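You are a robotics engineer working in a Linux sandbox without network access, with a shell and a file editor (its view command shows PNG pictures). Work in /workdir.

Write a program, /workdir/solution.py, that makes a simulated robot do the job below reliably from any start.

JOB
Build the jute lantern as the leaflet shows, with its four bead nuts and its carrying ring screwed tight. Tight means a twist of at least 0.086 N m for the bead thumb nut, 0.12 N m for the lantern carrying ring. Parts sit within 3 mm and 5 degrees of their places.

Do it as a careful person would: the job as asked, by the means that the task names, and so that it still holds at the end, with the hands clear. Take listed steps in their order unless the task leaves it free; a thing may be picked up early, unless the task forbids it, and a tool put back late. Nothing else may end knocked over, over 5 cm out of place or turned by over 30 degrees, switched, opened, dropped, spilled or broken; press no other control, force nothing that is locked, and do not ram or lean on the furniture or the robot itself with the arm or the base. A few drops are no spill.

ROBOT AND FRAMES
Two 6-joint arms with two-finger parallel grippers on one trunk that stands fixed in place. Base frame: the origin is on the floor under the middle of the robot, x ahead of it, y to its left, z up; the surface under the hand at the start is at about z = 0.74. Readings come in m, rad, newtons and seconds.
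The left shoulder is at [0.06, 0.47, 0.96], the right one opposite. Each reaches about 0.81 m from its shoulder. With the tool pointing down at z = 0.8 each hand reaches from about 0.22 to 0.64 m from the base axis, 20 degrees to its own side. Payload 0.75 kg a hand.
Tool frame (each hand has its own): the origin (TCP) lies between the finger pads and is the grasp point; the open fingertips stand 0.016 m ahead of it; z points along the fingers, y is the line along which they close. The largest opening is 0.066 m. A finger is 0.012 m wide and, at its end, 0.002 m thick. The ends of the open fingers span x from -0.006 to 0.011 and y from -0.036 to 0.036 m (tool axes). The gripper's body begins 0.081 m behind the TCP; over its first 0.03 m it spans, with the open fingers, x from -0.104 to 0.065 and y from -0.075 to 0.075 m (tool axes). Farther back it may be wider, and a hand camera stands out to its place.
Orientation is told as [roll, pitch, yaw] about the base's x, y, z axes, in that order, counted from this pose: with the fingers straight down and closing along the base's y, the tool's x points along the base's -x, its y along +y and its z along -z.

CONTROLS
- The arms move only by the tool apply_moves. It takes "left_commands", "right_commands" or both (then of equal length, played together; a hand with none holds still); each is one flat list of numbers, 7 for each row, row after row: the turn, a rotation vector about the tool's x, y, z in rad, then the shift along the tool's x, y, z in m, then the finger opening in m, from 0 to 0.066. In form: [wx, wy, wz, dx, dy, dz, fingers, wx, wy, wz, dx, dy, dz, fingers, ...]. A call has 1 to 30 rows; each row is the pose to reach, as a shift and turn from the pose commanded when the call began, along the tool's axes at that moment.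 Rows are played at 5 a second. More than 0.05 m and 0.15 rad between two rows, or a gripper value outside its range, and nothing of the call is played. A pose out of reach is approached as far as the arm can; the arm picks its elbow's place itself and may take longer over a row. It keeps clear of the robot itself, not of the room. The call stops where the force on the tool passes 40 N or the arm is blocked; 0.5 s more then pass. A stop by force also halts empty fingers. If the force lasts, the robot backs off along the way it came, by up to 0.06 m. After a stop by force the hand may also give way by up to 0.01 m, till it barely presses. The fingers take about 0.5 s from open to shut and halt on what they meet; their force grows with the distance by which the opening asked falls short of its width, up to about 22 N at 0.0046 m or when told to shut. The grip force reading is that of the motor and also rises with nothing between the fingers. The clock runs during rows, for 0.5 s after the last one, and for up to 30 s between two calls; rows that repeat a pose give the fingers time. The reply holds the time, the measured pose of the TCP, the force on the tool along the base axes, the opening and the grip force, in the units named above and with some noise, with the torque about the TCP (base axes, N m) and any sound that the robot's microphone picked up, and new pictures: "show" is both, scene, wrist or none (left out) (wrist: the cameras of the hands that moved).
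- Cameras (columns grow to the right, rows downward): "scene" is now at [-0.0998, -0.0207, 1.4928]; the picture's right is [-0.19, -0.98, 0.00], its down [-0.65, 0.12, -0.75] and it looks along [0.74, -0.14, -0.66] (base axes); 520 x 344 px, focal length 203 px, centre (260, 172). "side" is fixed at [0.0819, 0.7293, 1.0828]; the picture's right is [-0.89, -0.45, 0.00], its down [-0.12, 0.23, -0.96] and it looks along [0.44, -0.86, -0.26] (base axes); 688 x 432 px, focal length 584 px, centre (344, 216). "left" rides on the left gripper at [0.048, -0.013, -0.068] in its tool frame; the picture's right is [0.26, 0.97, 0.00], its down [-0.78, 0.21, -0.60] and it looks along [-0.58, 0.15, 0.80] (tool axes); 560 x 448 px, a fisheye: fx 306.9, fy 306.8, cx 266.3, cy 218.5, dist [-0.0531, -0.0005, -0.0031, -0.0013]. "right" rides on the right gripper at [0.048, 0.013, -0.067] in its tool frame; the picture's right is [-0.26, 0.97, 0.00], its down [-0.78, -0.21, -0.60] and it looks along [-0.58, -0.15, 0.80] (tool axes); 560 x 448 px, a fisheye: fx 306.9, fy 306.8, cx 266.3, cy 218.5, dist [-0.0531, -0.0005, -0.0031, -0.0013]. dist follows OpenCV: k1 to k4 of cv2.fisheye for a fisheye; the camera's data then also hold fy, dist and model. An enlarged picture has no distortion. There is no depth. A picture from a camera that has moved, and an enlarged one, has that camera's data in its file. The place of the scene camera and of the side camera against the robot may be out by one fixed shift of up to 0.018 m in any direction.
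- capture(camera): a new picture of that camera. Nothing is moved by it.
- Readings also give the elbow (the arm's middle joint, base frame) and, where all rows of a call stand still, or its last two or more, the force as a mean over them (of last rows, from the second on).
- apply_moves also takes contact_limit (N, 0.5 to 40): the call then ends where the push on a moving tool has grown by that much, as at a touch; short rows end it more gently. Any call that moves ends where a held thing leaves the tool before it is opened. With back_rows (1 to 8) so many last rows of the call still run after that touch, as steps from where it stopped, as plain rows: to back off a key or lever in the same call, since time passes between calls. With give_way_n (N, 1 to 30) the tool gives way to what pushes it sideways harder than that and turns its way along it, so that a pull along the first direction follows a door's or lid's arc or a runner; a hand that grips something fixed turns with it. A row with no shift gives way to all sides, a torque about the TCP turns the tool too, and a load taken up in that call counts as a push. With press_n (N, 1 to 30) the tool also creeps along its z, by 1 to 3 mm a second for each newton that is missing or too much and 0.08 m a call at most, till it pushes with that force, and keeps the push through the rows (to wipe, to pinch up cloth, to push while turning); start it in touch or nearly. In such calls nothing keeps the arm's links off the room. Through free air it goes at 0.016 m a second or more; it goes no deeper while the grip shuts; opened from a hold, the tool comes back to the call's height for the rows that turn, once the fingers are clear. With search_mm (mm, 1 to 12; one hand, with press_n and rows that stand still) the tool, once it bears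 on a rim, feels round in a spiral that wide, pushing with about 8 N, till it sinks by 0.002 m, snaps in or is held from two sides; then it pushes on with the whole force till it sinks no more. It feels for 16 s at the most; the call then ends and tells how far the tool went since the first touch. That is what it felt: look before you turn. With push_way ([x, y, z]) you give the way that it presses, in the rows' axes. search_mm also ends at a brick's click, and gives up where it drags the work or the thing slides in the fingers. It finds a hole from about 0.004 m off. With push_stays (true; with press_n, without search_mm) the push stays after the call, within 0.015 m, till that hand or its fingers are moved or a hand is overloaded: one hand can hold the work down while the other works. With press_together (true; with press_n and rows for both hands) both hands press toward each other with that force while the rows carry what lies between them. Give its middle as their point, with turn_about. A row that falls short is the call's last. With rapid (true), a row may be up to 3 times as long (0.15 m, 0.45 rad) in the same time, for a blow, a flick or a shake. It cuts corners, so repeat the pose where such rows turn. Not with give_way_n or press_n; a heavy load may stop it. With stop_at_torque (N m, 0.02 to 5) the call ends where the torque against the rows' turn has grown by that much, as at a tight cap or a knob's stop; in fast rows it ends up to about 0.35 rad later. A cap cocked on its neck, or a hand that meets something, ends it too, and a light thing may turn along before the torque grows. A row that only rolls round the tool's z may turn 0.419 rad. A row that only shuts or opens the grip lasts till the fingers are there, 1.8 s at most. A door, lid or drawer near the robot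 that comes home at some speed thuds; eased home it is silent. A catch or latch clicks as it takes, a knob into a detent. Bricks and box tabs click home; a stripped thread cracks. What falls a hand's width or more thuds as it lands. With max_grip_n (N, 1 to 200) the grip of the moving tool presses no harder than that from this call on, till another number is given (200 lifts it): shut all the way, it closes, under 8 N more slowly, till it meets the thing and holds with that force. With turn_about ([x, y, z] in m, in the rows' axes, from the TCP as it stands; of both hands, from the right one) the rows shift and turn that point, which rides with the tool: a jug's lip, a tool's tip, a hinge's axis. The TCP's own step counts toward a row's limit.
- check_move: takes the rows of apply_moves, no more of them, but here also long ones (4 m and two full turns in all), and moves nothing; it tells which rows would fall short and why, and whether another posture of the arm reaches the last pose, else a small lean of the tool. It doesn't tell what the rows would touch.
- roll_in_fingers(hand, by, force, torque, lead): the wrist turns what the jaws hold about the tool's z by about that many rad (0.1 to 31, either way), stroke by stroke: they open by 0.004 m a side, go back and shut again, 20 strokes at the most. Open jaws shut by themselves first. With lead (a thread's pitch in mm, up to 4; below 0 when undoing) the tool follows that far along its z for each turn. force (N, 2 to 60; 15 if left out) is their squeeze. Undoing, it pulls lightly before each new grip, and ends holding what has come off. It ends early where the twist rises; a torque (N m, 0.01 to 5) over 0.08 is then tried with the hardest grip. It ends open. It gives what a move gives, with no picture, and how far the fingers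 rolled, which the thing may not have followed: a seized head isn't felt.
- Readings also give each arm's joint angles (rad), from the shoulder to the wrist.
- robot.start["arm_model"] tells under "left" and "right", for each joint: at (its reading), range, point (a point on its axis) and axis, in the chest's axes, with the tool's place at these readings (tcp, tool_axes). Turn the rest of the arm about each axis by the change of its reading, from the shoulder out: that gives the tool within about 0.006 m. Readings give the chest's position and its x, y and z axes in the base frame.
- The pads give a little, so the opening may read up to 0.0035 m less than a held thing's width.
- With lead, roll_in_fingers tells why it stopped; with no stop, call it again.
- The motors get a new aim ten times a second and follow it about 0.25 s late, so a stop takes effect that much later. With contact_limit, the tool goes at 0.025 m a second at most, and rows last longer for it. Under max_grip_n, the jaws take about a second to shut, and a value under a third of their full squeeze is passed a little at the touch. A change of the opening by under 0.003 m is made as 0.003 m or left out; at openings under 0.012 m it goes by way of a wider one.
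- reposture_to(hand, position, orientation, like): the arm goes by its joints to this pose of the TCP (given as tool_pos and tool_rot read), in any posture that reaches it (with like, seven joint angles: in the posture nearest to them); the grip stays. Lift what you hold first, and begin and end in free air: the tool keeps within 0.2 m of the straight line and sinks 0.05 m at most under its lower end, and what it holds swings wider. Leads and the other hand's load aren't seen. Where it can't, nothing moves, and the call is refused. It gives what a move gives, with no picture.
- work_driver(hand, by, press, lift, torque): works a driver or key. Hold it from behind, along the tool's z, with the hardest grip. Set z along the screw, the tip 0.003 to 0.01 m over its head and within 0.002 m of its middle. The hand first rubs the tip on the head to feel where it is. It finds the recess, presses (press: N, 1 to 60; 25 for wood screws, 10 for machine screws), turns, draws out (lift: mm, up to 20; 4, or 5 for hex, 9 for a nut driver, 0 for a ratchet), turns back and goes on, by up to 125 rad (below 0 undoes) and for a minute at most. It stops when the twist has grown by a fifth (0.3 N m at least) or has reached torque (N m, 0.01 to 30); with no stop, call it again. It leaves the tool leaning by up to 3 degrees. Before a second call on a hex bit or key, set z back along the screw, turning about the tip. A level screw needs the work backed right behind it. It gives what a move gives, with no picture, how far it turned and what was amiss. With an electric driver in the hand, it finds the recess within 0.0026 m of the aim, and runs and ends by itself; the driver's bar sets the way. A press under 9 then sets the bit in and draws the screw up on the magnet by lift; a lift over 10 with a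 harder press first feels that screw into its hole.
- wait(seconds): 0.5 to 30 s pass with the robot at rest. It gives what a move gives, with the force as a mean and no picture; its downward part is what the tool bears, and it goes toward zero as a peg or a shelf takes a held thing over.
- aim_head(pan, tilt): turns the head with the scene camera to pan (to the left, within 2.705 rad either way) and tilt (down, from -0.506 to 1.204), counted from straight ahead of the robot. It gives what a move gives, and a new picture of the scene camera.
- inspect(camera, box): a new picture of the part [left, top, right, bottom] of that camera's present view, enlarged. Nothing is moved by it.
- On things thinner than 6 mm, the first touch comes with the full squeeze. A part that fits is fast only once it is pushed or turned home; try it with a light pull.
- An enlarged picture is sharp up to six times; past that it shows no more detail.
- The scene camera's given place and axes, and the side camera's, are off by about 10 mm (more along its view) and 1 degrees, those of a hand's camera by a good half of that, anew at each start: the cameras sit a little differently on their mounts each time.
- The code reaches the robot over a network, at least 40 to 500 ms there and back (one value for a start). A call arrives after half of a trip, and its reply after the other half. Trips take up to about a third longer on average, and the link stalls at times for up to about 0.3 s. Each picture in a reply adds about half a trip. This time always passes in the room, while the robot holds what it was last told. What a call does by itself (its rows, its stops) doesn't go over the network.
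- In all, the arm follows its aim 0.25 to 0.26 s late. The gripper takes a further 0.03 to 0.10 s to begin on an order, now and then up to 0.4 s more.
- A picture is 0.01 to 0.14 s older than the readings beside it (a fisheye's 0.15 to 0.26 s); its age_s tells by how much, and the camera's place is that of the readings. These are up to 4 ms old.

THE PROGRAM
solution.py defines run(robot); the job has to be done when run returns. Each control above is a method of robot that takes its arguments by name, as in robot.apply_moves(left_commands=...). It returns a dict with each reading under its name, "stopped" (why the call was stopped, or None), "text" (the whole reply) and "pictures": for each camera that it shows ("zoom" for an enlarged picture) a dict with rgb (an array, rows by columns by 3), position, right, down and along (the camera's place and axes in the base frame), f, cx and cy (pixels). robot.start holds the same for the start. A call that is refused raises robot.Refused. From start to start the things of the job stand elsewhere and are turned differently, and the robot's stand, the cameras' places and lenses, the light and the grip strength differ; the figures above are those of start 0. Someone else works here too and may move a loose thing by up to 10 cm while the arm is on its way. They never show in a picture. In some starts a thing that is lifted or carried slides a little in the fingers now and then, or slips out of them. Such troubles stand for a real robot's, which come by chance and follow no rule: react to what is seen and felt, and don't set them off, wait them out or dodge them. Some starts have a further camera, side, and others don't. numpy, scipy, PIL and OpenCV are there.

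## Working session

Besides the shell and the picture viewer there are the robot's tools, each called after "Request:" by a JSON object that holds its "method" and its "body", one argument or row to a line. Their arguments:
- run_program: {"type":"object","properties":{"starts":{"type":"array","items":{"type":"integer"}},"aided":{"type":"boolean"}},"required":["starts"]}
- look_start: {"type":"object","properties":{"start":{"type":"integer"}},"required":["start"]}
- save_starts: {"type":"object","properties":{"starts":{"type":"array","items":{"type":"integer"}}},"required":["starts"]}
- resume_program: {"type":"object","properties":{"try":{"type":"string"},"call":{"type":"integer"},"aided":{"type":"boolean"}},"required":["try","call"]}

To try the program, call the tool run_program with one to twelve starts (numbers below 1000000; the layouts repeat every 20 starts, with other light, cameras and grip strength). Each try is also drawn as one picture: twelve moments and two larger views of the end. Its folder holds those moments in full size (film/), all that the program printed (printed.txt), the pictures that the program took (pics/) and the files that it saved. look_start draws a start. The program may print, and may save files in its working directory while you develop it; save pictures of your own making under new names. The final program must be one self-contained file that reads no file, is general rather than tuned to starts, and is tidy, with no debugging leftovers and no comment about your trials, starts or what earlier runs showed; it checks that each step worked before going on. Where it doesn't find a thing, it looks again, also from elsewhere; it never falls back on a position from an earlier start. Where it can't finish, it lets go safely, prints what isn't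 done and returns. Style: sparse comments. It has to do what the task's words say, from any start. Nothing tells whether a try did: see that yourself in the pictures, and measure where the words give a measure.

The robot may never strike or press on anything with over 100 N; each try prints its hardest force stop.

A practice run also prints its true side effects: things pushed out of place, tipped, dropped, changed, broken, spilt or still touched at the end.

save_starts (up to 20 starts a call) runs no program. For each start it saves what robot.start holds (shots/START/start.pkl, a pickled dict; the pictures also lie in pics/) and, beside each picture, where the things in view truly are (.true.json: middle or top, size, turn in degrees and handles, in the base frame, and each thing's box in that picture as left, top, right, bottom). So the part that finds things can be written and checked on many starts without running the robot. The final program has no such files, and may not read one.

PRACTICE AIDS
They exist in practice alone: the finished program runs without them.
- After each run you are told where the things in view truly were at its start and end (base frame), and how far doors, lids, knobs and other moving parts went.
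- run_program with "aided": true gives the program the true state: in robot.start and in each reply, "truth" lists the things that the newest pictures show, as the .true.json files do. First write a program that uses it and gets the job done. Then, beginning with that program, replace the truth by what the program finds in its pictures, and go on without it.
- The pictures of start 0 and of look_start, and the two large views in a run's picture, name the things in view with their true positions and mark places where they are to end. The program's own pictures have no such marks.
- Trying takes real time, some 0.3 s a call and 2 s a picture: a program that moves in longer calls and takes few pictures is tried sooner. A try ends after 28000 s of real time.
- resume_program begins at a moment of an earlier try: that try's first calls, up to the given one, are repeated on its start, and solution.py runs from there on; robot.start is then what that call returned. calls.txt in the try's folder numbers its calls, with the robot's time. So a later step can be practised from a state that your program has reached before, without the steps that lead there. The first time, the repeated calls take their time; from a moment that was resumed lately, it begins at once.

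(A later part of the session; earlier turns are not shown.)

```bash
cd /workdir; cat src/a_geom.py src/b_shapes.py
```

```text
"""Builds the jute lantern: finds the kit, plans tilted grasps, and seats each part under the cameras."""
import itertools

import cv2
import numpy as np
from scipy.spatial import ConvexHull
from scipy.spatial.transform import Rotation

MM = 1e-3
DEG = np.pi / 180
UP = np.array([0.0, 0.0, 1.0])
EYE = np.eye(3)
norm = np.linalg.norm


# ---------------------------------------------------------------- geometry

def vec(*values):
    return np.array(values, float)


def unit(v):
    return v / np.maximum(norm(v, axis=-1, keepdims=True), 1e-12)


def wrap(angle, period=2 * np.pi):
    return (angle + period / 2) % period - period / 2


def axis_turn(angle, i, j):
    angle = np.asarray(angle, float)
    R = np.zeros(angle.shape + (3, 3))
    R[..., 3 - i - j, 3 - i - j] = 1
    R[..., i, i] = R[..., j, j] = np.cos(angle)
    R[..., j, i] = np.sin(angle)
    R[..., i, j] = -R[..., j, i]
    return R


def rot_x(angle):
    return axis_turn(angle, 1, 2)


def rot_y(angle):
    return axis_turn(angle, 2, 0)


def rot_z(angle):
    return axis_turn(angle, 0, 1)


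def turn(w):
    return Rotation.from_rotvec(w).as_matrix()


def turn_vector(R):
    return Rotation.from_matrix(R).as_rotvec()


def shortest_turn(a, b):
    axis = np.cross(a, b)
    if norm(axis) < 1e-9:
        return EYE if a @ b > 0 else turn(np.pi * unit(np.cross(a, [0.3, 0.5, 0.8])))
    return turn(unit(axis) * np.arctan2(norm(axis), a @ b))


def frame(R=EYE, p=(0.0, 0.0, 0.0)):
    R, p = np.asarray(R, float), np.asarray(p, float)
    T = np.zeros(np.broadcast_shapes(R.shape[:-2], p.shape[:-1]) + (4, 4))
    T[..., :3, :3] = R
    T[..., :3, 3] = p
    T[..., 3, 3] = 1
    return T


def at(x, y, z, yaw=0.0):
    return frame(rot_z(yaw), (x, y, z))


def inv(T):
    R = np.swapaxes(T[..., :3, :3], -1, -2)
    return frame(R, -(R @ T[..., :3, 3:])[..., 0])


def carry(T, points):
    return points @ np.swapaxes(T[..., :3, :3], -1, -2) + (T[..., None, :3, 3] if np.ndim(points) > 1 else T[:3, 3])


def shifted(T, step):
    return frame(T[..., :3, :3], T[..., :3, 3] + step)


def nudged(T, twist):
    return frame(turn(twist[:3]) @ T[:3, :3], T[:3, 3] + twist[3:])


def twist_between(A, B):
    return np.r_[turn_vector(B[:3, :3] @ A[:3, :3].T), B[:3, 3] - A[:3, 3]]


def turned_about(T, R, point):
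    return frame(R, point - R @ point) @ T


def spread(lean, yaw, side, height):
    return np.diag(vec(lean * DEG, lean * DEG, yaw * DEG, side * MM, side * MM, height * MM) ** 2)


def lean_of(T):
    return float(np.arccos(np.clip(T[2, 2], -1, 1)))


def yaw_of(T):
    return float(np.arctan2(T[1, 0] - T[0, 1], T[0, 0] + T[1, 1]))


def circle(n, phase=0.0):
    a = (np.arange(n) + phase) * 2 * np.pi / n
    return np.c_[np.cos(a), np.sin(a), np.zeros(n)]


# ---------------------------------------------------------------- shapes (given in mm)

# Log brightness, red-green and yellow-blue of each surface, and how far its hue may stray.
COLOURS = dict(unknown=(0, 0, 0, 9), mat=(-0.45, -0.5, -0.27, 0.22), table=(-0.4, 0.29, 0.29, 0.18),
               wood=(0.1, 0.14, 0.4, 0.2), burnt=(-0.9, 0.2, 0.35, 0.3), walnut=(-0.7, 0.26, 0.18, 0.22),
               hollow=(-1.5, 0.15, 0.12, 0.3), pocket=(-0.3, 0.16, 0.46, 0.22), paper=(0.0, 0.03, 0.2, 0.45),
               jute=(-0.05, 0.16, 0.27, 0.22), red=(-0.6, 0.95, 0.5, 0.4), brass=(-0.3, 0.1, 0.7, 0.5),
               wax=(0.4, 0.02, 0.08, 0.2), steel=(0, 0, 0, 9), robot=(-1.3, 0.0, 0.0, 0.2))
PAINT = {name: i for i, name in enumerate(COLOURS)}
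PALETTE = np.array(list(COLOURS.values()), float)


class Shape:
    """Convex solids, for hiding and for clearance, and the outline samples that pictures are matched to."""

    def __init__(self, step=1.5):
        self.step = step
        self.solids, self.rows, self.bead = [], [], None

    def solid(self, corners, paint, side=None, hard=True):
        corners = np.array(corners, float) * MM
        planes = np.unique(ConvexHull(corners).equations.round(7), axis=0)
        paints = np.where(np.abs(planes[:, 2]) < 0.3, PAINT[side or paint], PAINT[paint])
        middle = (corners.min(0) + corners.max(0)) / 2
        self.solids.append((planes, paints, middle, norm(corners - middle, axis=1).max(), hard, corners))

    def block(self, low, high, paint, side=None, edges=True, hard=True, R=EYE):
        corners = np.array(list(itertools.product(*zip(low, high))), float) @ R.T
        self.solid(corners, paint, side, hard)
        for i, j in itertools.combinations(range(8), 2):
            if edges and i ^ j in (1, 2, 4):
                self.line(corners[i], corners[j])

    def drum(self, radius, low, high, paint, centre=(0, 0), top=None, sides=20, hard=True):
        ring = circle(sides) * (1 + 1 / np.cos(np.pi / sides)) / 2
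        self.solid(np.r_[ring * radius + [*centre, low], ring * (top or radius) + [*centre, high]], paint, hard=hard)

    def samples(self, points, tangents, length, radius, weight):
        for r in ([radius, -radius] if radius else [0]):
            n = len(points)
            self.rows.append(np.c_[points * MM, tangents, np.full((n, 3), [length * MM, r * MM, weight])])

    def line(self, a, b, radius=0.0, weight=1.0, trim=0.8):
        a, b = vec(*a), vec(*b)
        length = norm(b - a)
        n = max(int(length / self.step + 0.013), 2)
        t = (trim + (np.arange(n)[:, None] + 0.5) / n * (length - 2 * trim)) / length
        self.samples(a + (b - a) * t, np.tile((b - a) / length, (n, 1)), length / n, radius, weight)

    def loop(self, corners, z, **kw):
        for a, b in zip(corners, corners[1:] + corners[:1]):
            self.line((*a, z), (*b, z), **kw)

    def square(self, half, z, centre=(0, 0), **kw):
        self.loop([(centre[0] + i * half, centre[1] + j * half) for i, j in ((1, 1), (-1, 1), (-1, -1), (1, -1))], z, **kw)

    def round(self, radius, centre, tube=0.0, weight=1.0, R=EYE):
        n = max(int(2 * np.pi * radius / self.step), 16)
        ring = circle(n)
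        self.samples(ring * radius @ R.T + centre, np.cross(UP, ring) @ R.T, 2 * np.pi * radius / n, tube, weight)

    def finish(self):
        self.rows = np.concatenate(self.rows) if self.rows else np.zeros((0, 9))
        self.rank = np.arange(len(self.rows)) * 0.618034 % 1
        self.corners = np.concatenate([s[5] for s in self.solids])
        self.middle = (self.corners.min(0) + self.corners.max(0)) / 2
        self.radius = norm(self.corners - self.middle, axis=1).max()
        return self

    def outline(self, eye):
        """Points, tangents, lengths, weights and ranks of the edges as seen from eye (the shape's own axes)."""
        points, tangents, radius = self.rows[:, :3].copy(), self.rows[:, 3:6], self.rows[:, 7:8]
        ray = eye - points
        ray -= tangents * np.sum(ray * tangents, 1, keepdims=True)
        sine = np.minimum(np.abs(radius) / np.maximum(norm(ray, axis=1, keepdims=True), 1e-6), 1)
        points += unit(ray) * sine * np.abs(radius) + np.cross(tangents, unit(ray)) * np.sqrt(1 - sine ** 2) * radius
        out = [points, tangents, self.rows[:, 6], self.rows[:, 8], self.rank]
        if self.bead:
            view = unit(eye)
            ring = circle(48) @ shortest_turn(UP, view).T
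            sine = min(9 * MM / norm(eye), 1)
            extra = [self.bead(ring * np.sqrt(1 - sine ** 2) + view * sine) * MM, np.cross(view, ring),
                     np.full(48, 1.3 * MM), np.ones(48), np.arange(48) * 0.618034 % 1]
            out = [np.concatenate(pair) for pair in zip(out, extra)]
        return out


CORNERS = [(1, 1), (-1, 1), (-1, -1), (1, -1)]
DIM = dict(rod=46.0, rod_r=2.0, rod_top=137.0, thread=120.0, base=62.0, deck=18.0, pocket=10.4, recess=25.5,
           cr_out=71.5, cr_in=63.0, cr_h=10.0, cr_l=38.0, cr_m=7.5, mat_x0=-195.0, mat_x1=125.0, mat_y=385.0, mat_t=6.0,
           st_x0=-25.0, st_x1=75.0, st_y=335.0, st_l=50.0, st_w=9.0, st_h=18.0,
           post=10.0, post_h=106.0, groove=3.0, groove_in=5.5, bore=2.8,
           pan_w=39.5, pan_t=2.5, pan_h=98.0, pan_f=8.0, plate=62.0, plate_t=8.0, window=32.0, hole=3.0,
           roof=65.0, eave=17.0, eave_lo=14.0, peak=15.0, peak_z=53.0, band0=53.0, band1=48.0, knob=15.0, knob_z=67.0,
           stud=3.0, stud_z=77.0, plug=31.0,
           sock=25.0, sock_in=20.0, sock_h=18.0, sock_floor=4.0, wax=19.0, wax_h=42.0,
           bead=10.2, bead_h=7.5, bead_hole=2.4, ring=15.0, ring_t=4.0, ring_z=30.0, hub=11.0, hub_h=13.0)


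def make_bench(d):
    s = Shape(step=4)
    s.block((-230, -600, -40), (330, 600, -d['mat_t']), 'table', edges=False)
    s.block((d['mat_x0'], -d['mat_y'], -d['mat_t']), (d['mat_x1'], d['mat_y'], 0), 'mat', edges=False)
    outline = [(d['mat_x0'], -d['mat_y']), (d['mat_x1'], -d['mat_y']), (d['mat_x1'], d['mat_y']), (d['mat_x0'], d['mat_y'])]
    s.loop(outline, 0, weight=0.7)
    s.loop(outline, -d['mat_t'], weight=0.7)
    s.step = 2
    for x in (d['st_x0'], d['st_x1']):
        for y in (-d['st_y'], d['st_y']):
            s.block((x - d['st_w'], y - d['st_l'], 0), (x + d['st_w'], y + d['st_l'], d['st_h']), 'wood', edges=False)
            for z in (0, d['st_h']):
                s.loop([(x + i * d['st_w'], y + j * d['st_l']) for i, j in CORNERS], z, trim=3)
    return s.finish()


def make_base(d):
    s = Shape()
    half, deck, out, inner = d['base'], d['deck'], d['cr_out'], d['cr_in']
    s.block((-half, -half, 0), (half, half, deck), 'wood', 'burnt', edges=False)
    s.square(half, deck, trim=5)
    s.square(half, 0, trim=5, weight=0.5)
    s.drum(d['recess'], deck - 1, deck + 0.02, 'pocket', hard=False)
    s.round(d['recess'], (0, 0, deck))
    for k, (i, j) in enumerate(CORNERS):
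        x, y, w, R = i * d['rod'], j * d['rod'], d['pocket'], rot_z(k * np.pi / 2)
        s.block((x - w, y - w, deck - 1), (x + w, y + w, deck + 0.02), 'pocket', edges=False, hard=False)
        s.square(w, deck, (x, y))
        s.block((inner, -d['cr_m'], 0), (out, d['cr_m'], d['cr_h']), 'wood', R=R)
        s.block((inner, d['cr_l'], 0), (out, out, d['cr_h']), 'wood', R=R)
        s.block((inner, -out, 0), (out, -d['cr_l'], d['cr_h']), 'wood', R=R)
    return s.finish()


def make_rod(d):
    s = Shape()
    s.drum(d['rod_r'], d['deck'], d['rod_top'], 'steel', sides=10)
    s.line((0, 0, d['deck']), (0, 0, d['thread']), d['rod_r'], weight=0.5)
    s.line((0, 0, d['thread']), (0, 0, d['rod_top']), d['rod_r'])
    return s.finish()


def make_post(d):
    """Grooves face its +x and +y."""
    s = Shape()
    w, h, g, deep = d['post'], d['post_h'], d['groove'], d['groove_in']
    s.block((-w, -w, 0), (w, w, h), 'walnut', edges=False)
    s.block((deep, -g, -0.02), (w + 0.02, g, h + 0.02), 'hollow', edges=False, hard=False)
    s.block((-g, deep, -0.02), (g, w + 0.02, h + 0.02), 'hollow', edges=False, hard=False)
    s.drum(d['bore'], -0.02, h + 0.02, 'hollow', sides=12, hard=False)
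    section = [(-w, -w), (w, -w), (w, -g), (deep, -g), (deep, g), (w, g), (w, w), (g, w), (g, deep), (-g, deep), (-g, w), (-w, w)]
    for z in (0, h):
        s.loop(section, z, weight=1.5, trim=0.5)
        s.round(d['bore'], (0, 0, z))
    for x, y in section:
        if max(abs(x), abs(y)) == w:
            s.line((x, y, 0), (x, y, h), weight=1.0 if abs(x) == abs(y) else 0.5)
    return s.finish()


def make_panel(d):
    """Stands on its origin and faces along x."""
    s = Shape()
    t, w, h, f = d['pan_t'], d['pan_w'], d['pan_h'], d['pan_f']
    s.block((-t, -w, 0), (t, w, h), 'wood')
    s.block((-t - 0.02, f - w, f), (t + 0.02, w - f, h - f), 'paper', edges=False, hard=False)
    for x in (-t, t):
        field = [(x, f - w, f), (x, w - f, f), (x, w - f, h - f), (x, f - w, h - f)]
        for a, b in zip(field, field[1:] + field[:1]):
            s.line(a, b, weight=0.4)
    return s.finish()


def make_plate(d):
    s = Shape()
    w, t, gap = d['plate'], d['plate_t'], d['window']
    for k, (i, j) in enumerate(CORNERS):
        s.block((gap, -w, 0), (w, w, t), 'wood', 'burnt', edges=False, R=rot_z(k * np.pi / 2))
        s.drum(d['hole'], -0.02, t + 0.02, 'hollow', (i * d['rod'], j * d['rod']), sides=12, hard=False)
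        for z in (0, t):
            s.round(d['hole'], (i * d['rod'], j * d['rod'], z))
    for z in (0, t):
        s.square(w, z, trim=5)
        s.square(gap, z)
    return s.finish()


def make_roof(d):
    s = Shape()

    def level(half):
        z = d['eave'] + (d['peak_z'] - d['eave']) * (d['roof'] - half) / (d['roof'] - d['peak'])
        return [(i * half, j * half, z) for i, j in CORNERS]

    s.solid(level(d['roof']) + level(d['peak']) + [(x, y, d['eave_lo']) for x, y, _ in level(d['roof'])], 'jute')
    s.solid([(x, y, z + 0.05) for x, y, z in level(d['band0']) + level(d['band1'])], 'red', hard=False)
    s.block((-d['plug'], -d['plug'], 0), (d['plug'], d['plug'], d['eave_lo']), 'unknown', edges=False)
    s.square(d['roof'], d['eave'], trim=3)
    s.square(d['roof'], d['eave_lo'], trim=3, weight=0.6)
    for half in (d['band0'], d['band1']):
        s.square(half, level(half)[0][2], trim=3, weight=0.6)
    s.drum(d['knob'], d['peak_z'], d['knob_z'], 'walnut')
    s.line((0, 0, d['peak_z']), (0, 0, d['knob_z']), d['knob'], weight=1.5)
    s.round(d['knob'], (0, 0, d['knob_z']), weight=1.5)
    s.round(d['knob'], (0, 0, d['peak_z']))
    s.drum(d['stud'], d['knob_z'], d['stud_z'], 'brass', sides=12)
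    s.line((0, 0, d['knob_z']), (0, 0, d['stud_z']), d['stud'], weight=1.5)
    return s.finish()


def make_socket(d):
    s = Shape()
    s.drum(d['sock'], 0, d['sock_h'], 'brass', sides=28)
    s.line((0, 0, 0), (0, 0, d['sock_h']), d['sock'])
    for radius, z in ((d['sock'], 0), (d['sock'], d['sock_h']), (d['sock_in'], d['sock_h'])):
        s.round(radius, (0, 0, z))
    return s.finish()


def make_candle(d):
    s = Shape()
    s.drum(d['wax'], 0, d['wax_h'], 'wax', sides=24)
    s.drum(3.5, d['wax_h'], 57, 'brass', top=1.5, sides=8)
    s.line((0, 0, 0), (0, 0, d['wax_h']), d['wax'])
    for z in (0, d['wax_h']):
        s.round(d['wax'], (0, 0, z))
    return s.finish()


def make_nut(d):
    """Its origin is its middle."""
    s = Shape(step=1)
    axes = vec(d['bead'], d['bead'], d['bead_h'])
    s.bead = lambda way: axes * unit(way * axes)
    s.solid(s.bead(np.concatenate([circle(12, k / 2) * np.cos(a) + UP * np.sin(a)
                                   for k, a in enumerate(np.linspace(-1.45, 1.45, 7))])), 'red')
    s.drum(d['bead_hole'], -d['bead_h'], d['bead_h'], 'hollow', sides=10, hard=False)
    for z in (-d['bead_h'], d['bead_h']):
        s.round(d['bead_hole'], (0, 0, z), weight=1.5)
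    return s.finish()


def make_ring(d):
    """Stands on its hub; the loop lies in its x-z plane."""
    s = Shape()
    s.drum(d['hub'], 0, d['hub_h'], 'walnut')
    s.line((0, 0, 0), (0, 0, d['hub_h']), d['hub'], weight=1.5)
    for z in (0, d['hub_h']):
        s.round(d['hub'], (0, 0, z), weight=1.5)
    R, centre = rot_x(np.pi / 2), vec(0, 0, d['ring_z'])
    s.round(d['ring'], centre, d['ring_t'], weight=0.7, R=R)
    spokes, section = circle(12) @ R.T, circle(6) * d['ring_t'] * 1.08
    rims = [centre + np.outer(d['ring'] + section[:, 0], spoke) + np.outer(section[:, 1], R[:, 2]) for spoke in spokes]
    for k in range(12):
        s.solid(np.r_[rims[k - 1], rims[k]], 'jute')
    return s.finish()
```

```bash
cd /workdir; cat src/c_vision.py; cat dev/lib.py
```

```text
# ---------------------------------------------------------------- matching shapes to pictures

class Body:
    """A thing or a camera: its pose in the kit's frame and how unsure that is."""

    def __init__(self, name, T, shape=None, cov=None):
        self.name, self.T, self.shape, self.cov = name, T, shape, cov

    @property
    def p(self):
        return self.T[:3, 3]


def given_pose(picture):
    u, _, v = np.linalg.svd(np.c_[picture['right'], picture['down'], picture['along']])
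    return frame(u @ v, picture['position'])


class Lens:
    def __init__(self, picture):
        self.f = vec(picture['f'], picture.get('fy', picture['f']))
        self.centre = vec(picture['cx'], picture['cy']) - 0.5
        self.dist = np.array(picture['dist'], float) if picture.get('model') == 'fisheye' else None
        self.size = vec(*picture['rgb'].shape[1::-1])

    def bend(self, angle):
        return angle * (1 + sum(k * angle ** (2 * i + 2) for i, k in enumerate(self.dist)))

    def project(self, local):
        if self.dist is None:
            return local[:, :2] / np.maximum(local[:, 2:], 1e-4) * self.f + self.centre
        angle = np.minimum(np.arctan2(norm(local[:, :2], axis=1), local[:, 2]), 1.45)
        return unit(local[:, :2]) * self.bend(angle)[:, None] * self.f + self.centre

    def rays(self, pixels):
        flat = (pixels - self.centre) / self.f
        if self.dist is None:
            return unit(np.c_[flat, np.ones(len(flat))])
        angles = np.linspace(0, 1.45, 600)
        angle = np.interp(norm(flat, axis=1), self.bend(angles), angles)[:, None]
        return np.c_[unit(flat) * np.sin(angle), np.cos(angle)]

    def shows(self, pixels, margin=3):
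        inside = np.all((pixels > margin) & (pixels < self.size - 1 - margin), axis=1)
        return inside if self.dist is None else inside & (norm((pixels - self.centre) / self.f, axis=1) < 0.96)


def tones(rgb):
    r, g, b = np.moveaxis(np.log((rgb.astype(np.float32) + 10) / 180), -1, 0)
    return np.stack([(r + g + b) / 3, r - g, (r + g) / 2 - b], -1)


class View:
    def __init__(self, picture, camera):
        self.camera, self.lens, self.rgb = camera, Lens(picture), picture['rgb']
        self.levels = {}

    def level(self, k):
        if k not in self.levels:
            self.levels[k] = tones(cv2.GaussianBlur(self.rgb.astype(np.float32), (0, 0), 0.6 * k))
        return self.levels[k]

    def project(self, points):
        return self.lens.project(carry(inv(self.camera.T), np.atleast_2d(points)))

    def rays(self, pixels):
        return self.lens.rays(np.atleast_2d(pixels)) @ self.camera.T[:3, :3].T

    def on_level(self, pixels, z):
        rays = self.rays(pixels)
        return self.camera.p + rays * ((z - self.camera.p[2]) / np.minimum(rays[:, 2], -1e-3))[:, None]


def cast(eye, rays, things):
    """For each ray: distance, index of the thing hit, paint and upward part of the normal."""
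    n = len(rays)
    depth, owner, paint, rise = np.full(n, 9.0), np.full(n, -1), np.zeros(n, int), np.zeros(n)

    def near(origin, ways, middle, radius):
        gap = middle - origin
        rest = gap @ gap - radius ** 2
        return np.flatnonzero(ways @ gap > np.sqrt(rest)) if rest > 0 else np.arange(len(ways))

    for k, thing in enumerate(things):
        shape, R = thing.shape, thing.T[:3, :3]
        some = near(eye, rays, R @ shape.middle + thing.p, shape.radius)
        if not len(some):
            continue
        origin, ways = (eye - thing.p) @ R, rays[some] @ R
        for planes, paints, middle, radius, _, _ in shape.solids:
            few = near(origin, ways, middle, radius)
            if not len(few):
                continue
            slope = ways[few] @ planes[:, :3].T
            t = -(planes[:, :3] @ origin + planes[:, 3]) / np.where(slope == 0, 1e-12, slope)
            entering = np.where(slope < 0, t, -np.inf)
            face, enter = entering.argmax(1), entering.max(1)
            hit = (enter > 0) & (enter < np.where(slope >= 0, t, np.inf).min(1)) & (enter < depth[some[few]])
            i, face = some[few[hit]], face[hit]
            depth[i], owner[i], paint[i], rise[i] = enter[hit], k, paints[face], planes[face, :3] @ R[2]
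    return depth, owner, paint, rise


def visible_edges(view, things, wanted, spacing):
    """Outline samples of the wanted things that this view shows, with the surfaces on their two sides."""
    eye, parts = view.camera.p, []
    for k, thing in enumerate(things):
        if thing in wanted:
            points, tangents, *rest = thing.shape.outline(carry(inv(thing.T), eye))
            parts.append([carry(thing.T, points), tangents @ thing.T[:3, :3].T, *rest, np.full(len(points), k)])
    X, tangent, length, weight, rank, owner = (np.concatenate(p) for p in zip(*parts))
    index = np.concatenate([np.arange(len(p[0])) for p in parts])
    uv = view.project(X)
    along = (view.project(X + tangent * 1e-5) - uv) / 1e-5
    distance = norm(X - eye, axis=1)
    keep = np.flatnonzero(view.lens.shows(uv) & (rank * spacing < norm(along, axis=1) * length)
                          & ((X - eye) @ view.camera.T[:3, 2] > 0.2 * distance))
    X, uv, weight, owner, index, distance = X[keep], uv[keep], weight[keep], owner[keep], index[keep], distance[keep]
    normal = unit(along[keep]) @ vec([0, 1], [-1, 0])
    grain = distance / view.lens.f[0]
    aside = normal * np.maximum(0.8, 0.45 * MM / grain)[:, None]
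    depth, hit, paint, rise = (a.reshape(2, -1) for a in cast(eye, view.rays(np.r_[uv - aside, uv + aside]), things))
    slack = 3.5 * MM + 4 * grain
    own = hit == owner
    seen = np.any(own & (np.abs(depth - distance) < 2 * slack), 0) & np.all(depth > distance - np.where(own, 2, 1) * slack, 0)
    seen &= np.any(depth > distance - 0.3 * MM - grain, 0) | ((depth[0] + depth[1]) / 2 > distance - slack / 3)
    flat = np.all(own, 0) & (paint[0] == paint[1]) & (np.abs(rise[0] - rise[1]) < 0.02) & (rise[0] > 0.7)
    seen &= ~flat | (np.abs(depth[0] - depth[1]) > slack)
    X, uv, normal = X[seen], uv[seen], normal[seen]
    pull = np.stack([np.sum((view.project(X + EYE[i] * 1e-5) - uv) * normal, 1) for i in range(3)], 1) / 1e-5
    return dict(X=X, uv=uv, normal=normal, pull=pull, weight=weight[seen], owner=owner[seen], index=index[seen],
                paint=paint[:, seen], rise=rise[:, seen])


def hue_match(seen, paint):
    expected = PALETTE[paint][:, None]
    bleach = np.clip((seen[..., 0] - 0.05) / 0.3, 0, 1) + 0.6 * np.clip((-1.2 - seen[..., 0]) / 0.7, 0, 1)
    hue = expected[..., 1:3]
    share = np.sum(seen[..., 1:] * hue, -1) / np.maximum(np.sum(hue * hue, -1), 1e-6)
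    miss = seen[..., 1:] - hue * np.clip(share, 0.85 * (1 - bleach), 1.3)[..., None]
    return np.exp(-0.5 * np.sum(miss * miss, -1) / expected[..., 3] ** 2)


def edge_candidates(view, edges, scale, reach, count=4):
    """The likeliest places of each edge along its normal (pixels), and their strengths."""
    steps = np.arange(-reach - 3, reach + 4) * scale
    normal = edges['normal']
    profile = 0
    for side in (-1.5, 0, 1.5):
        middle = edges['uv'] + normal[:, ::-1] * [side * scale, -side * scale]
        grid = (middle[:, None] + normal[:, None] * steps[:, None]).astype(np.float32)
        profile = profile + cv2.remap(view.level(scale), grid, None, cv2.INTER_LINEAR, borderMode=cv2.BORDER_REPLICATE) / 3
    change = profile[:, 4:-2] - profile[:, 2:-4]
    size = norm(change * [1, 1.3, 1], axis=-1)
    paint = edges['paint']
    shade = PALETTE[paint, 0] + 0.35 * edges['rise']
    known = np.all(PALETTE[paint, 3] < 1, 0)
    contrast = np.where(known, shade[1] - shade[0], 0)[:, None]
    doubt = np.where(change[..., 0] * contrast < 0, np.clip(np.abs(contrast) / 0.3 - 0.9, 0, 1), 0)
    hue = np.where(known[:, None], PALETTE[paint[1], 1:3] - PALETTE[paint[0], 1:3], 0)
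    hue_step = np.sum(change[..., 1:] * unit(hue)[:, None], -1)
    by_hue = norm(hue, axis=1)[:, None] > 0.55
    size = np.where(by_hue, 1.3 * np.maximum(hue_step, 0) + 0.2 * size, size)
    trust = (0.04 + hue_match(profile[:, :-6], paint[0]) * hue_match(profile[:, 6:], paint[1])) * (1 - 0.85 * doubt * ~by_hue)
    before, centre, after = size[:, :-2], size[:, 1:-1], size[:, 2:]
    strength = np.where((centre > before) & (centre >= after), centre ** 2 / (centre ** 2 + 0.006) * trust[:, 1:-1], 0)
    strength *= 0.4 + 0.6 * centre / np.maximum(centre.max(1, keepdims=True), 1e-6)
    place = steps[4:-4] + scale * np.clip(0.5 * (after - before) / np.maximum(2 * centre - before - after, 1e-6), -0.5, 0.5)
    best = np.argsort(-strength, 1)[:, :count]
    return np.take_along_axis(place, best, 1), np.take_along_axis(strength, best, 1)


def settle(J, place, strength, weight, width, mean, root, starts):
    """Annealed soft matching in units of the prior, from several starts; returns the best step and its information."""
    A = (J @ root / width[:, None]).astype(np.float32)
    place = ((place - (J @ mean)[:, None]) / width[:, None]).astype(np.float32)
    strength, weight, size = strength.astype(np.float32), weight.astype(np.float32), A.shape[1]
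    z, loose = starts
    z = z.astype(np.float32)
    pairs = (A[:, :, None] * A[:, None, :]).reshape(len(A), -1)
    for n, sigma in enumerate(np.r_[np.geomspace(max(loose, 1.0), 1.0, 7), 1.0, 1.0].astype(np.float32)):
        miss = place - (z @ A.T)[:, :, None]
        fitness = strength * np.exp(np.maximum(-0.5 * (miss / sigma) ** 2, -30))
        total = fitness.sum(2) + 0.12
        score = np.log(total / 0.12) @ weight * 0.25 - 0.5 * np.sum(z * z, 1)
        if n in (4, 8):
            order = np.argsort(-score)[:6 if n == 4 else 1]
            z, miss, fitness, total = z[order], miss[order], fitness[order], total[order]
        share = weight / total * 0.25 / sigma ** 2
        H = ((fitness.sum(2) * share) @ pairs).reshape(-1, size, size).astype(float) + np.eye(size)
        z = z + np.linalg.solve(H, (((fitness * miss).sum(2) * share) @ A - z)[..., None])[..., 0].astype(np.float32)
    return z[0].astype(float), H[0], 1 - 0.12 / total[0]


def fit(views, things, free, wanted=None, starts=24, rounds=4, spacing=7.0):
    """Moves the free bodies so that the outlines of the wanted things fall on the pictures' edges.

    Returns, for each wanted thing, the share of its visible outline that was found and the number of its samples.
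    """
    wanted = things if wanted is None else wanted
    prior = [body.T for body in free]
    size = 6 * len(free)
    root = np.zeros((size, size))
    for k, body in enumerate(free):
        values, axes = np.linalg.eigh(body.cov)
        root[6 * k:6 * k + 6, 6 * k:6 * k + 6] = axes * np.sqrt(np.maximum(values, 1e-14))
    doubt, random, result = root, np.random.default_rng(0), {thing: (0.0, 0) for thing in wanted}
    for n in range(rounds):
        rows = []
        for view in views:
            edges = visible_edges(view, things, wanted, spacing * (1.5 if n == 0 and rounds > 2 else 1))
            if not len(edges['X']):
                continue
            J = np.zeros((len(edges['X']), size))
            for k, body in enumerate(free):
                sign = -np.ones(len(J)) if body is view.camera else (edges['owner'] == things.index(body) if body in things else 0)
                J[:, 6 * k:6 * k + 6] = np.c_[np.cross(edges['X'] - body.p, edges['pull']), edges['pull']] * np.reshape(sign, (-1, 1))
            unsure = np.percentile(norm(J @ doubt, axis=1), 75)
            scale = int(np.clip(round(unsure / 6), 1, 6))
            place, strength = edge_candidates(view, edges, scale, int(np.clip(2.8 * unsure / scale + 5, 6, 26)))
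            grain = norm(edges['pull'], axis=1) * MM
            width = np.hypot(0.8 * scale, 0.2 * grain)
            rows.append((J, place, strength, edges['weight'], width, edges['owner'], np.full(len(J), unsure) / width))
            edges.update(place=place, strength=strength)
            view.edges = edges
        if not rows:
            return result
        J, place, strength, weight, width, owner, loose = (np.concatenate(part) for part in zip(*rows))
        mean = np.concatenate([twist_between(body.T, T) for body, T in zip(free, prior)])
        loose = float(np.percentile(loose, 75))
        count = starts if n == 0 else max(starts // 4, 1) if loose > 2 else 1
        trial = random.normal(size=(count, size)) * 1.2
        trial[0] = 0
        z, H, found = settle(J, place, strength, weight, width, mean, root,
                             (np.linalg.solve(root, doubt @ trial.T - mean[:, None]).T, loose * (0.5 if count > 1 else 1)))
        step = mean + root @ z
        for k, body in enumerate(free):
            body.T = nudged(body.T, step[6 * k:6 * k + 6])
        values, axes = np.linalg.eigh(H)
        doubt = root @ axes * np.minimum(np.maximum(4 / np.sqrt(values), 0.3 ** (n + 1)), 1)
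        result = {thing: (float(found[mine].mean()), int(mine.sum())) if mine.any() else (0.0, 0)
                  for thing in wanted for mine in [owner == things.index(thing)]}
        for view in views:
            view.step = step
        if loose < 2 and np.percentile(np.abs(J @ step) / width, 90) < 0.7:
            break
    cov = root @ np.linalg.solve(H, root.T)
    for k, body in enumerate(free):
        body.cov = cov[6 * k:6 * k + 6, 6 * k:6 * k + 6]
    return result

import glob,os,pickle,sys,time,json
os.environ['OPENBLAS_NUM_THREADS']='1'
for _f in sorted(glob.glob('/workdir/src/*.py')): exec(compile(open(_f).read(),_f,'exec'))
np.set_printoptions(precision=2,suppress=True,linewidth=200)
def overlay(view,things,wanted=None,scale=1.0,spacing=4):
    e=visible_edges(view,things,wanted or things,spacing)
    im=cv2.resize(view.rgb,None,fx=scale,fy=scale,interpolation=cv2.INTER_CUBIC).copy()
    for u in (e['uv']+.5)*scale-.5: cv2.circle(im,tuple(np.round(u*16).astype(int)),12,(255,0,255),-1,cv2.LINE_AA,4)
    return im
def sheet(ims,out,cols=3,labels=None):
    h=max(m.shape[0] for m in ims);w=max(m.shape[1] for m in ims)
    W=np.zeros((h*((len(ims)+cols-1)//cols),w*cols,3),np.uint8)
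    for i,m in enumerate(ims):
        m=np.ascontiguousarray(m).copy()
        if labels: cv2.putText(m,str(labels[i]),(4,16),0,.55,(255,255,0),1,cv2.LINE_AA)
        W[h*(i//cols):h*(i//cols)+m.shape[0],w*(i%cols):w*(i%cols)+m.shape[1]]=m
    cv2.imwrite(out,W[...,::-1])
PL=[(0.54,0.145),(0.59,0.145),(0.59,0.145),(0.54,-0.005),(0.49,0.095),(0.54,0.045),(0.54,0.095),(0.54,-0.005),(0.59,0.095),(0.54,0.045),(0.49,-0.005),(0.49,-0.005),(0.54,0.145),(0.54,0.045),(0.54,0.095),(0.54,0.145),(0.59,0.045),(0.49,0.195),(0.49,0.045),(0.54,0.045)]
def trueB(n): return np.array([PL[n%20][0]-.03,PL[n%20][1]-.19,.749])
def truth(n):
    seen={}
    for f in glob.glob(f'/workdir/shots/{n%20}/pics/*.true.json'):
        for t in json.load(open(f))['things']: seen[(t['name'],tuple(t['centre']))]=t
    return [seen[k] for k in sorted(seen)]
```

```bash
cd /workdir; cat dev/k0.py; cat dev/geo1.py; cat dev/bundle.py; cat solution.py
```

```text
import numpy as np, pickle, os, sys, time
from scipy.spatial.transform import Rotation as Rot
R0=np.diag([-1.,1,-1])
def Rz(a): c,s=np.cos(a),np.sin(a); return np.array([[c,-s,0],[s,c,0],[0,0,1.]])
def Ry(a): c,s=np.cos(a),np.sin(a); return np.array([[c,0,s],[0,1.,0],[-s,0,c]])
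def Rx(a): c,s=np.cos(a),np.sin(a); return np.array([[1.,0,0],[0,c,-s],[0,s,c]])
def rot(rpy): return Rot.from_euler('xyz',rpy).as_matrix()@R0
def rpy(R): return Rot.from_matrix(R@R0).as_euler('xyz')
TL=0.2
def fk(h,q):
    s=1 if h=='right' else -1
    A=Rz(s*q[0]);R=A@Ry(q[1]+q[2])@Rz(s*q[3])@Ry(q[4])@Rz(s*q[5])
    return np.array([.06,-s*.47,.96])+A@(Ry(q[1])@[.06,0,.3]+Ry(q[1]+q[2])@[0,0,.3])+R[:,2]*TL,R
def ik(h,p,R,flip=False):
    s=1 if h=='right' else -1
    w=np.array(p)-R[:,2]*TL-[.06,-s*.47,.96]
    psi=np.arctan2(w[1],w[0]); r=np.hypot(w[0],w[1]); d=np.linalg.norm(w)
    L1=np.hypot(.06,.3); o=np.arctan2(.06,.3)
    e=np.arccos(np.clip((d*d-L1*L1-.09)/(.6*L1),-1,1))
    a=np.arctan2(r,w[2])-np.arctan2(.3*np.sin(e),L1+.3*np.cos(e))
    M=(Rz(psi)@Ry(a+e)).T@R
    b=np.arccos(np.clip(M[2,2],-1,1)); sg=-1 if flip else 1
    return np.array([s*psi,a-o,e+o,s*np.arctan2(sg*M[1,2],sg*M[0,2]),sg*b,s*np.arctan2(sg*M[2,1],-sg*M[2,0])])
def pose(yaw,tilt): return Rz(yaw)@Ry(np.pi-tilt)
class Dev:
    def __init__(s,robot):
        s.robot=robot; s.LOG=[]; s.last=robot.start; s.cmd={h:s.meas(h) for h in('left','right')}; s.g={'left':.066,'right':.066}; s.n=0
    def keep(s,tag,r):
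        d={k:v for k,v in r.items() if k!='pictures'}
        d['pics']=dict(r.get('pictures',{})); d['cmd']=dict(s.cmd); d['wall']=time.time()
        if 'left_tool_pos' in r: s.last=r
        d['q']={h:s.q(h) for h in('left','right')}; d['meas']={h:s.meas(h) for h in('left','right')}
        s.LOG.append((tag,d)); return r
    def meas(s,h): return np.array(s.last[h+'_tool_pos']),rot(s.last[h+'_tool_rot'])
    def q(s,h): return np.array(s.last[h+'_joint angles'])[[0,1,3,4,5,6]]
    def play(s,h,poses,tag='play',g=None,**kw):
        if g is not None: s.g[h]=g
        for i in range(0,len(poses),30):
            p0,Rc=s.cmd[h]; rows=[]
            for p,R in poses[i:i+30]: rows+=list(Rot.from_matrix(Rc.T@R).as_rotvec())+list(Rc.T@(p-p0))+[s.g[h]]
            r=s.robot.apply_moves(**{h+'_commands':[float(x) for x in rows]},**kw)
            s.cmd[h]=poses[i:i+30][-1]; s.keep(tag,r)
            if r['stopped']: print('STOP',r['stopped']); break
        return r
    def line(s,h,p,R,tag='line',step=.04,hold=1,**kw):
        p0,Rc=s.cmd[h]; p=np.array(p,float); w=Rot.from_matrix(Rc.T@R).as_rotvec()
        n=int(max(np.linalg.norm(p-p0)/step,np.linalg.norm(w)/.13))+1
        return s.play(h,[(p0+(p-p0)*t,Rc@Rot.from_rotvec(w*t).as_matrix()) for t in np.arange(1,n+1)/n]+[(p,R)]*hold,tag,**kw)
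    def jmove(s,h,q1,tag='jmove',**kw):
        c=[ik(h,*s.cmd[h],f) for f in(False,True)]; q0=min(c,key=lambda q:np.abs(q-s.q(h)).sum())
        n=int(np.abs(q1-q0).sum()/.12)+1
        return s.play(h,[fk(h,q0+(q1-q0)*t) for t in np.arange(1,n+1)/n],tag,**kw)
    def cap(s,c,tag='cap'): return s.keep(tag,s.robot.capture(camera=c))['pictures'][c]
    def zoom(s,c,box,tag='zoom'): return s.keep(tag+':'+c,s.robot.inspect(camera=c,box=[float(b) for b in box]))['pictures']['zoom']
    def save(s): pickle.dump(s.LOG,open('log.pkl','wb'))
def px(p,P):
    d=np.array(P)-p['position']; z=d@p['along']
    return np.array([p['cx']+p['f']*(d@p['right'])/z,p['cy']+p['f']*(d@p['down'])/z])
PL=[(0.54,0.145),(0.59,0.145),(0.59,0.145),(0.54,-0.005),(0.49,0.095),(0.54,0.045),(0.54,0.095),(0.54,-0.005),(0.59,0.095),(0.54,0.045),(0.49,-0.005),(0.49,-0.005),(0.54,0.145),(0.54,0.045),(0.54,0.095),(0.54,0.145),(0.59,0.045),(0.49,0.195),(0.49,0.045),(0.54,0.045)]
def startno(): return int(os.getcwd().split('start')[-1].split('_')[0])
def trueB(n): return np.array([PL[n%20][0]-.03,PL[n%20][1]-.19,0])
def fish(p,P):
    d=np.array(P)-p['position']; v=np.array([d@p['right'],d@p['down']]); r=np.linalg.norm(v); t=np.arctan2(r,d@p['along']); k=p['dist']
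    return np.array([p['cx'],p['cy']])+v/r*t*(1+k[0]*t**2+k[1]*t**4+k[2]*t**6+k[3]*t**8)*[p['f'],p['fy']]
def sync(D,h,p,R):
    r=D.robot.reposture_to(hand=h,position=[float(x) for x in p],orientation=[float(x) for x in rpy(R)],like=[float(x) for x in np.insert(ik(h,p,R),2,0)])
    D.cmd[h]=(np.array(p,float),R); D.keep('sync',r)
exec(open('/workdir/dev/lib.py').read())
def shapes(d): return {k:globals()['make_'+k](d) for k in 'bench base rod post panel plate roof socket candle nut ring'.split()}
def world(n,S,d):
    B=trueB(n); W=[Body('bench',at(0,0,0),S['bench']),Body('base',at(0,0,0),S['base'])]
    W+=[Body('rod',at(i*d['rod']*MM,j*d['rod']*MM,0),S['rod']) for i,j in CORNERS]
    for t in truth(n):
        c=np.array(t['centre'])-B; y=t['yaw']*DEG; nm=t['name']
        if t['tilt']: continue
        if 'post' in nm: W.append(Body('post',at(c[0],c[1],0,y),S['post'],spread(.01,1,.3,.01)))
        if 'panel' in nm: W.append(Body('panel',at(c[0],c[1],.002),S['panel'],spread(1,.5,.5,1)))
        if 'plate' in nm: W.append(Body('plate',at(c[0],c[1],.008),S['plate'],spread(.01,.5,.3,.5)))
        if 'roof' in nm: W.append(Body('roof',at(c[0],c[1],0,y),S['roof'],spread(.01,1,1,.01)))
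        if 'socket' in nm: W.append(Body('socket',at(c[0],c[1],0),S['socket'],spread(.01,.01,1,.01)))
        if 'candle' == nm[-6:]: W.append(Body('candle',at(c[0],c[1],0),S['candle'],spread(.01,.01,1,.01)))
        if 'nut' in nm: W.append(Body('nut',at(c[0],c[1],.0075),S['nut'],spread(.01,.01,1,.3)))
    return W
def load(run,n):
    L=pickle.load(open(f'/workdir/runs/{run}/log.pkl','rb')); B=trueB(n); out=[]
    for tag,d in L:
        for c,p in d['pics'].items():
            if c!='zoom':
                cam=Body(c,shifted(given_pose(p),-B),cov=spread(2.5,2.5,12,12) if c!='scene' else spread(1,1,15,15))
                cam.given=cam.T.copy(); cam.read=d; out.append((cam,[]))
            out[-1][1].append(View(p,out[-1][0]))
    return out
if __name__=='__main__':
    S=shapes(DIM); res={}
    for run,n in (('005_start17',17),('005_start4',4)):
        W=world(n,S,DIM); ims=[]; lab=[]; G=load(run,n)
        for cam,views in G:
            t=time.time(); r=fit(views[:1],W,[cam],starts=48,rounds=5); cam.cov=cam.cov*9+spread(.1,.1,.5,.5); r=fit(views,W,[cam],starts=8)
            tw=twist_between(cam.given,cam.T); q=sum(a*b for a,b in r.values())/sum(b for a,b in r.values())
            print(cam.name,tw[:3]/DEG,tw[3:]/MM,round(q,2),round(time.time()-t,2))
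            ims.append(overlay(views[0],W,scale=.85)); lab.append(len(lab))
        sheet(ims[:16],f'/tmp/g{n}.png',4,lab); res[n]=[c.T for c,v in G]
    pickle.dump(res,open('/tmp/cams.pkl','wb'))
import scipy.sparse as sp
def bundle(sets,d,keys,make,iters=8,reach0=12,dimsig=3.0,verbose=True):
    """sets: list of (W, [(cam,views)]); things with cov are free. W's things have .kind = key of make(d)."""
    d=dict(d); d0=dict(d)
    bodies=[b for W,G in sets for b in W if b.cov is not None]+[c for W,G in sets for c,v in G if c.cov is not None]
    bodies=list({id(b):b for b in bodies}.values())
    col={id(b):len(keys)+6*i for i,b in enumerate(bodies)}; N=len(keys)+6*len(bodies); T0=[b.T.copy() for b in bodies]
    for it in range(iters):
        S=make(d); dS={}
        for k in keys:
            e=dict(d); e[k]+=1e-3; S2=make(e)
            for n in S:
                a,b=S[n].outline(vec(.1,.1,.2))[0],S2[n].outline(vec(.1,.1,.2))[0]
                if a.shape==b.shape and np.abs(a-b).max()>1e-10: dS.setdefault(n,[]).append((k,S2[n]))
        rows=[]
        for W,G in sets:
            for b in W: b.shape=S[b.name]
            for cam,views in G:
                for v in views:
                    if hasattr(v,'pre'): v.pre()
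                    WW=W+getattr(v,'extra',[])
                    e=visible_edges(v,WW,[b for b in W if not getattr(b,'mute',0)],6)
                    if not len(e['X']): continue
                    pl,st=edge_candidates(v,e,1,max(int(reach0*.75**it),5))
                    J=np.zeros((len(pl),N),np.float32)
                    if id(cam) in col: J[:,col[id(cam)]:col[id(cam)]+6]=-np.c_[np.cross(e['X']-cam.p,e['pull']),e['pull']]
                    for k in np.unique(e['owner']):
                        m=e['owner']==k; b=W[k]
                        if id(b) in col: J[m,col[id(b)]:col[id(b)]+6]=np.c_[np.cross(e['X'][m]-b.p,e['pull'][m]),e['pull'][m]]
                        eye=carry(inv(b.T),cam.p); P=b.shape.outline(eye)[0]
                        for key,s2 in dS.get(b.name,[]):
                            dX=(s2.outline(eye)[0]-P)[e['index'][m]]@b.T[:3,:3].T/1e-3
                            J[m,keys.index(key)]=np.sum(dX*e['pull'][m],1)
                    rows.append((sp.csr_matrix(J),pl,st,np.hypot(.8,.1*norm(e['pull'],axis=1)*MM)))
        J=sp.vstack([r[0] for r in rows]).astype(float).tocsr(); pl,st,wd=(np.concatenate([r[i] for r in rows]) for i in(1,2,3))
        P=np.zeros((N,N)); mean=np.zeros(N)
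        for i,k in enumerate(keys): P[i,i]=1/dimsig**2; mean[i]=d0[k]-d[k]
        for b,T in zip(bodies,T0):
            c=col[id(b)]; P[c:c+6,c:c+6]=np.linalg.inv(b.cov); mean[c:c+6]=twist_between(b.T,T)
        z=np.zeros(N)
        for sg in np.geomspace(max(reach0/3*.7**it,1),1,8):
            miss=(pl-(J@z)[:,None]); s2=(wd*sg)**2; f=st*np.exp(-.5*miss**2/s2[:,None]); tot=f.sum(1)+.12
            w=f.sum(1)/tot/s2*.25; H=(J.T@sp.diags(w)@J).toarray()+P
            z+=np.linalg.solve(H,J.T@((f*miss).sum(1)/tot/s2*.25)+P@(mean-z))
        for i,k in enumerate(keys): d[k]+=z[i]
        for b in bodies: b.T=nudged(b.T,z[col[id(b)]:col[id(b)]+6])
        if verbose: print(it,len(pl),np.mean(1-.12/tot).round(3),flush=True)
    sd=np.sqrt(np.diag(np.linalg.inv(H)))
    print('; '.join(f'{k} {d[k]:.2f}({sd[i]:.2f})' for i,k in enumerate(keys)))
    return d
import sys; sys.path.insert(0,'/workdir/dev')
from k0 import *
def run(robot):
    D=Dev(robot); h='right'; n=startno(); B=trueB(n)
    sync(D,'left',[0.28,0.45,1.05],R0); sync(D,'right',[0.28,-0.4,1.05],R0)
    if n==0:
        p,R=[0.5,-0.15,1.0],pose(0.5,0.6); q0=ik(h,p,R); D.jmove(h,q0-.05); D.jmove(h,q0)
        for i in range(1,21): D.jmove(h,q0+i*.001,tag=('fine',q0+i*.001))
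        A=np.array([4,20,9,5,6,6])*1e-3
        rng=np.random.default_rng(0)
        for mode in range(3):
            for k in range(8):
                q=q0+rng.uniform(-.01,.01,6)
                seq=[[1.5,1.5,-1.3,-1.3,1.1,1.1,-1,-1,.8,.8,0],[2,-1.8,1.6,-1.4,1.3,-1.2,1.1,-1,.9,-.8,0],[3,-2.7,2.4,-2.1,1.9,-1.7,1.5,-1.3,1.1,-1,0]][mode]
                D.play(h,[fk(h,q+a*A) for a in seq],tag=('dith',mode,q))
    elif n==10:
        pic=D.keep('head',robot.aim_head(pan=0.,tilt=0.785))['pictures']['scene']
        a,r_,d=pic['along'],pic['right'],pic['down']
        c=pic['position']+a*0.55
        def shot(R,g,c):
            p=c+R[:,2]*.06
            try: sync(D,h,p,R)
            except robot.Refused as e: print('refused',e); return
            D.play(h,[(p,R)]*3,g=g); u=px(pic,c)
            D.zoom('scene',[u[0]-60,u[1]-42,u[0]+60,u[1]+42],tag='hand')
            u=px(pic,D.meas(h)[0]-R[:,2]*.035); D.zoom('scene',[u[0]-42,u[1]-26,u[0]+42,u[1]+26],tag='hand')
        z=-r_
        shot(np.c_[-a,np.cross(z,-a),z],.066,c); shot(np.c_[-a,np.cross(z,-a),z],.0,c); shot(np.c_[d,np.cross(z,d),z],.02,c); shot(np.c_[a,np.cross(z,a),z],.02,c)
        sync(D,h,[0.3,-0.3,1.05],R0)
        for g in(.066,.04,.02,.005):
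            D.play(h,[D.cmd[h]]*3,g=g); D.cap(h,'fing'); D.zoom(h,[140,60,400,300],'fing')
    else:
        pic=D.keep('head',robot.aim_head(pan=float(np.arctan2(B[1],B[0]+.1)),tilt=0.86))['pictures']['scene']
        for dx,dy in[(0,0),(.03,.19),(.03,.335),(.03,-.19),(.03,-.335),(-.14,.17),(-.14,-.17),(-.14,.34),(-.14,-.34)]:
            u=px(pic,B+[dx,dy,.79]); w=pic['f']/203*43; D.zoom('scene',[u[0]-w,u[1]-w*.66,u[0]+w,u[1]+w*.66])
        for h,s in(('right',1),('left',-1)):
            for (tx,ty),yaw,tilt,dist,z in[((0,0),.7,0,.0,.99),((0,0),0,.3,.09,.96),((0,0),1.4,.3,.09,.96),((0,0),.7,.7,.14,.93),((0,0),1.5,.8,.14,.95),((0,0),0,.7,.14,.94),((0,0),.7,-.2,.02,1.05),
                ((.03,-.335),0,.4,.1,.93),((.03,-.335),1.3,.2,.08,.95),((.03,-.335),-1.3,.2,.08,.95),((.03,-.19),.5,0,.04,.93),((.03,-.19),.3,.7,.12,.92),((-.135,-.17),.5,0,.06,.92),((-.135,-.17),2.,0,.06,.92)]:
                yaw*=s; T=B+[tx,ty*s,.79]; R=pose(yaw,tilt); p=T-dist*np.array([np.cos(yaw),np.sin(yaw),0]); p[2]=z
                for k in range(30):
                    w=p-.2*R[:,2]-[.06,-s*.47,.96]
                    if np.linalg.norm(w)<.585: break
                    p[:2]-=.01*w[:2]/np.linalg.norm(w[:2])
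                q=ik(h,p,R)
                if np.abs(q[[3,5]]).max()>2.9 or q[4]>2.1: print('skip',h,tx,ty,yaw); continue
                D.jmove(h,q); pic=D.cap(h); u=fish(pic,T); w=75
                u=np.clip(u,[130,90],[430,358])
                D.zoom(h,[u[0]-w,u[1]-w,u[0]+w,u[1]+w])
            D.jmove(h,ik(h,[0.28,-s*0.45,1.05],R0))
    print('robot',D.last['time_s'],len(D.LOG))
    D.save()
```

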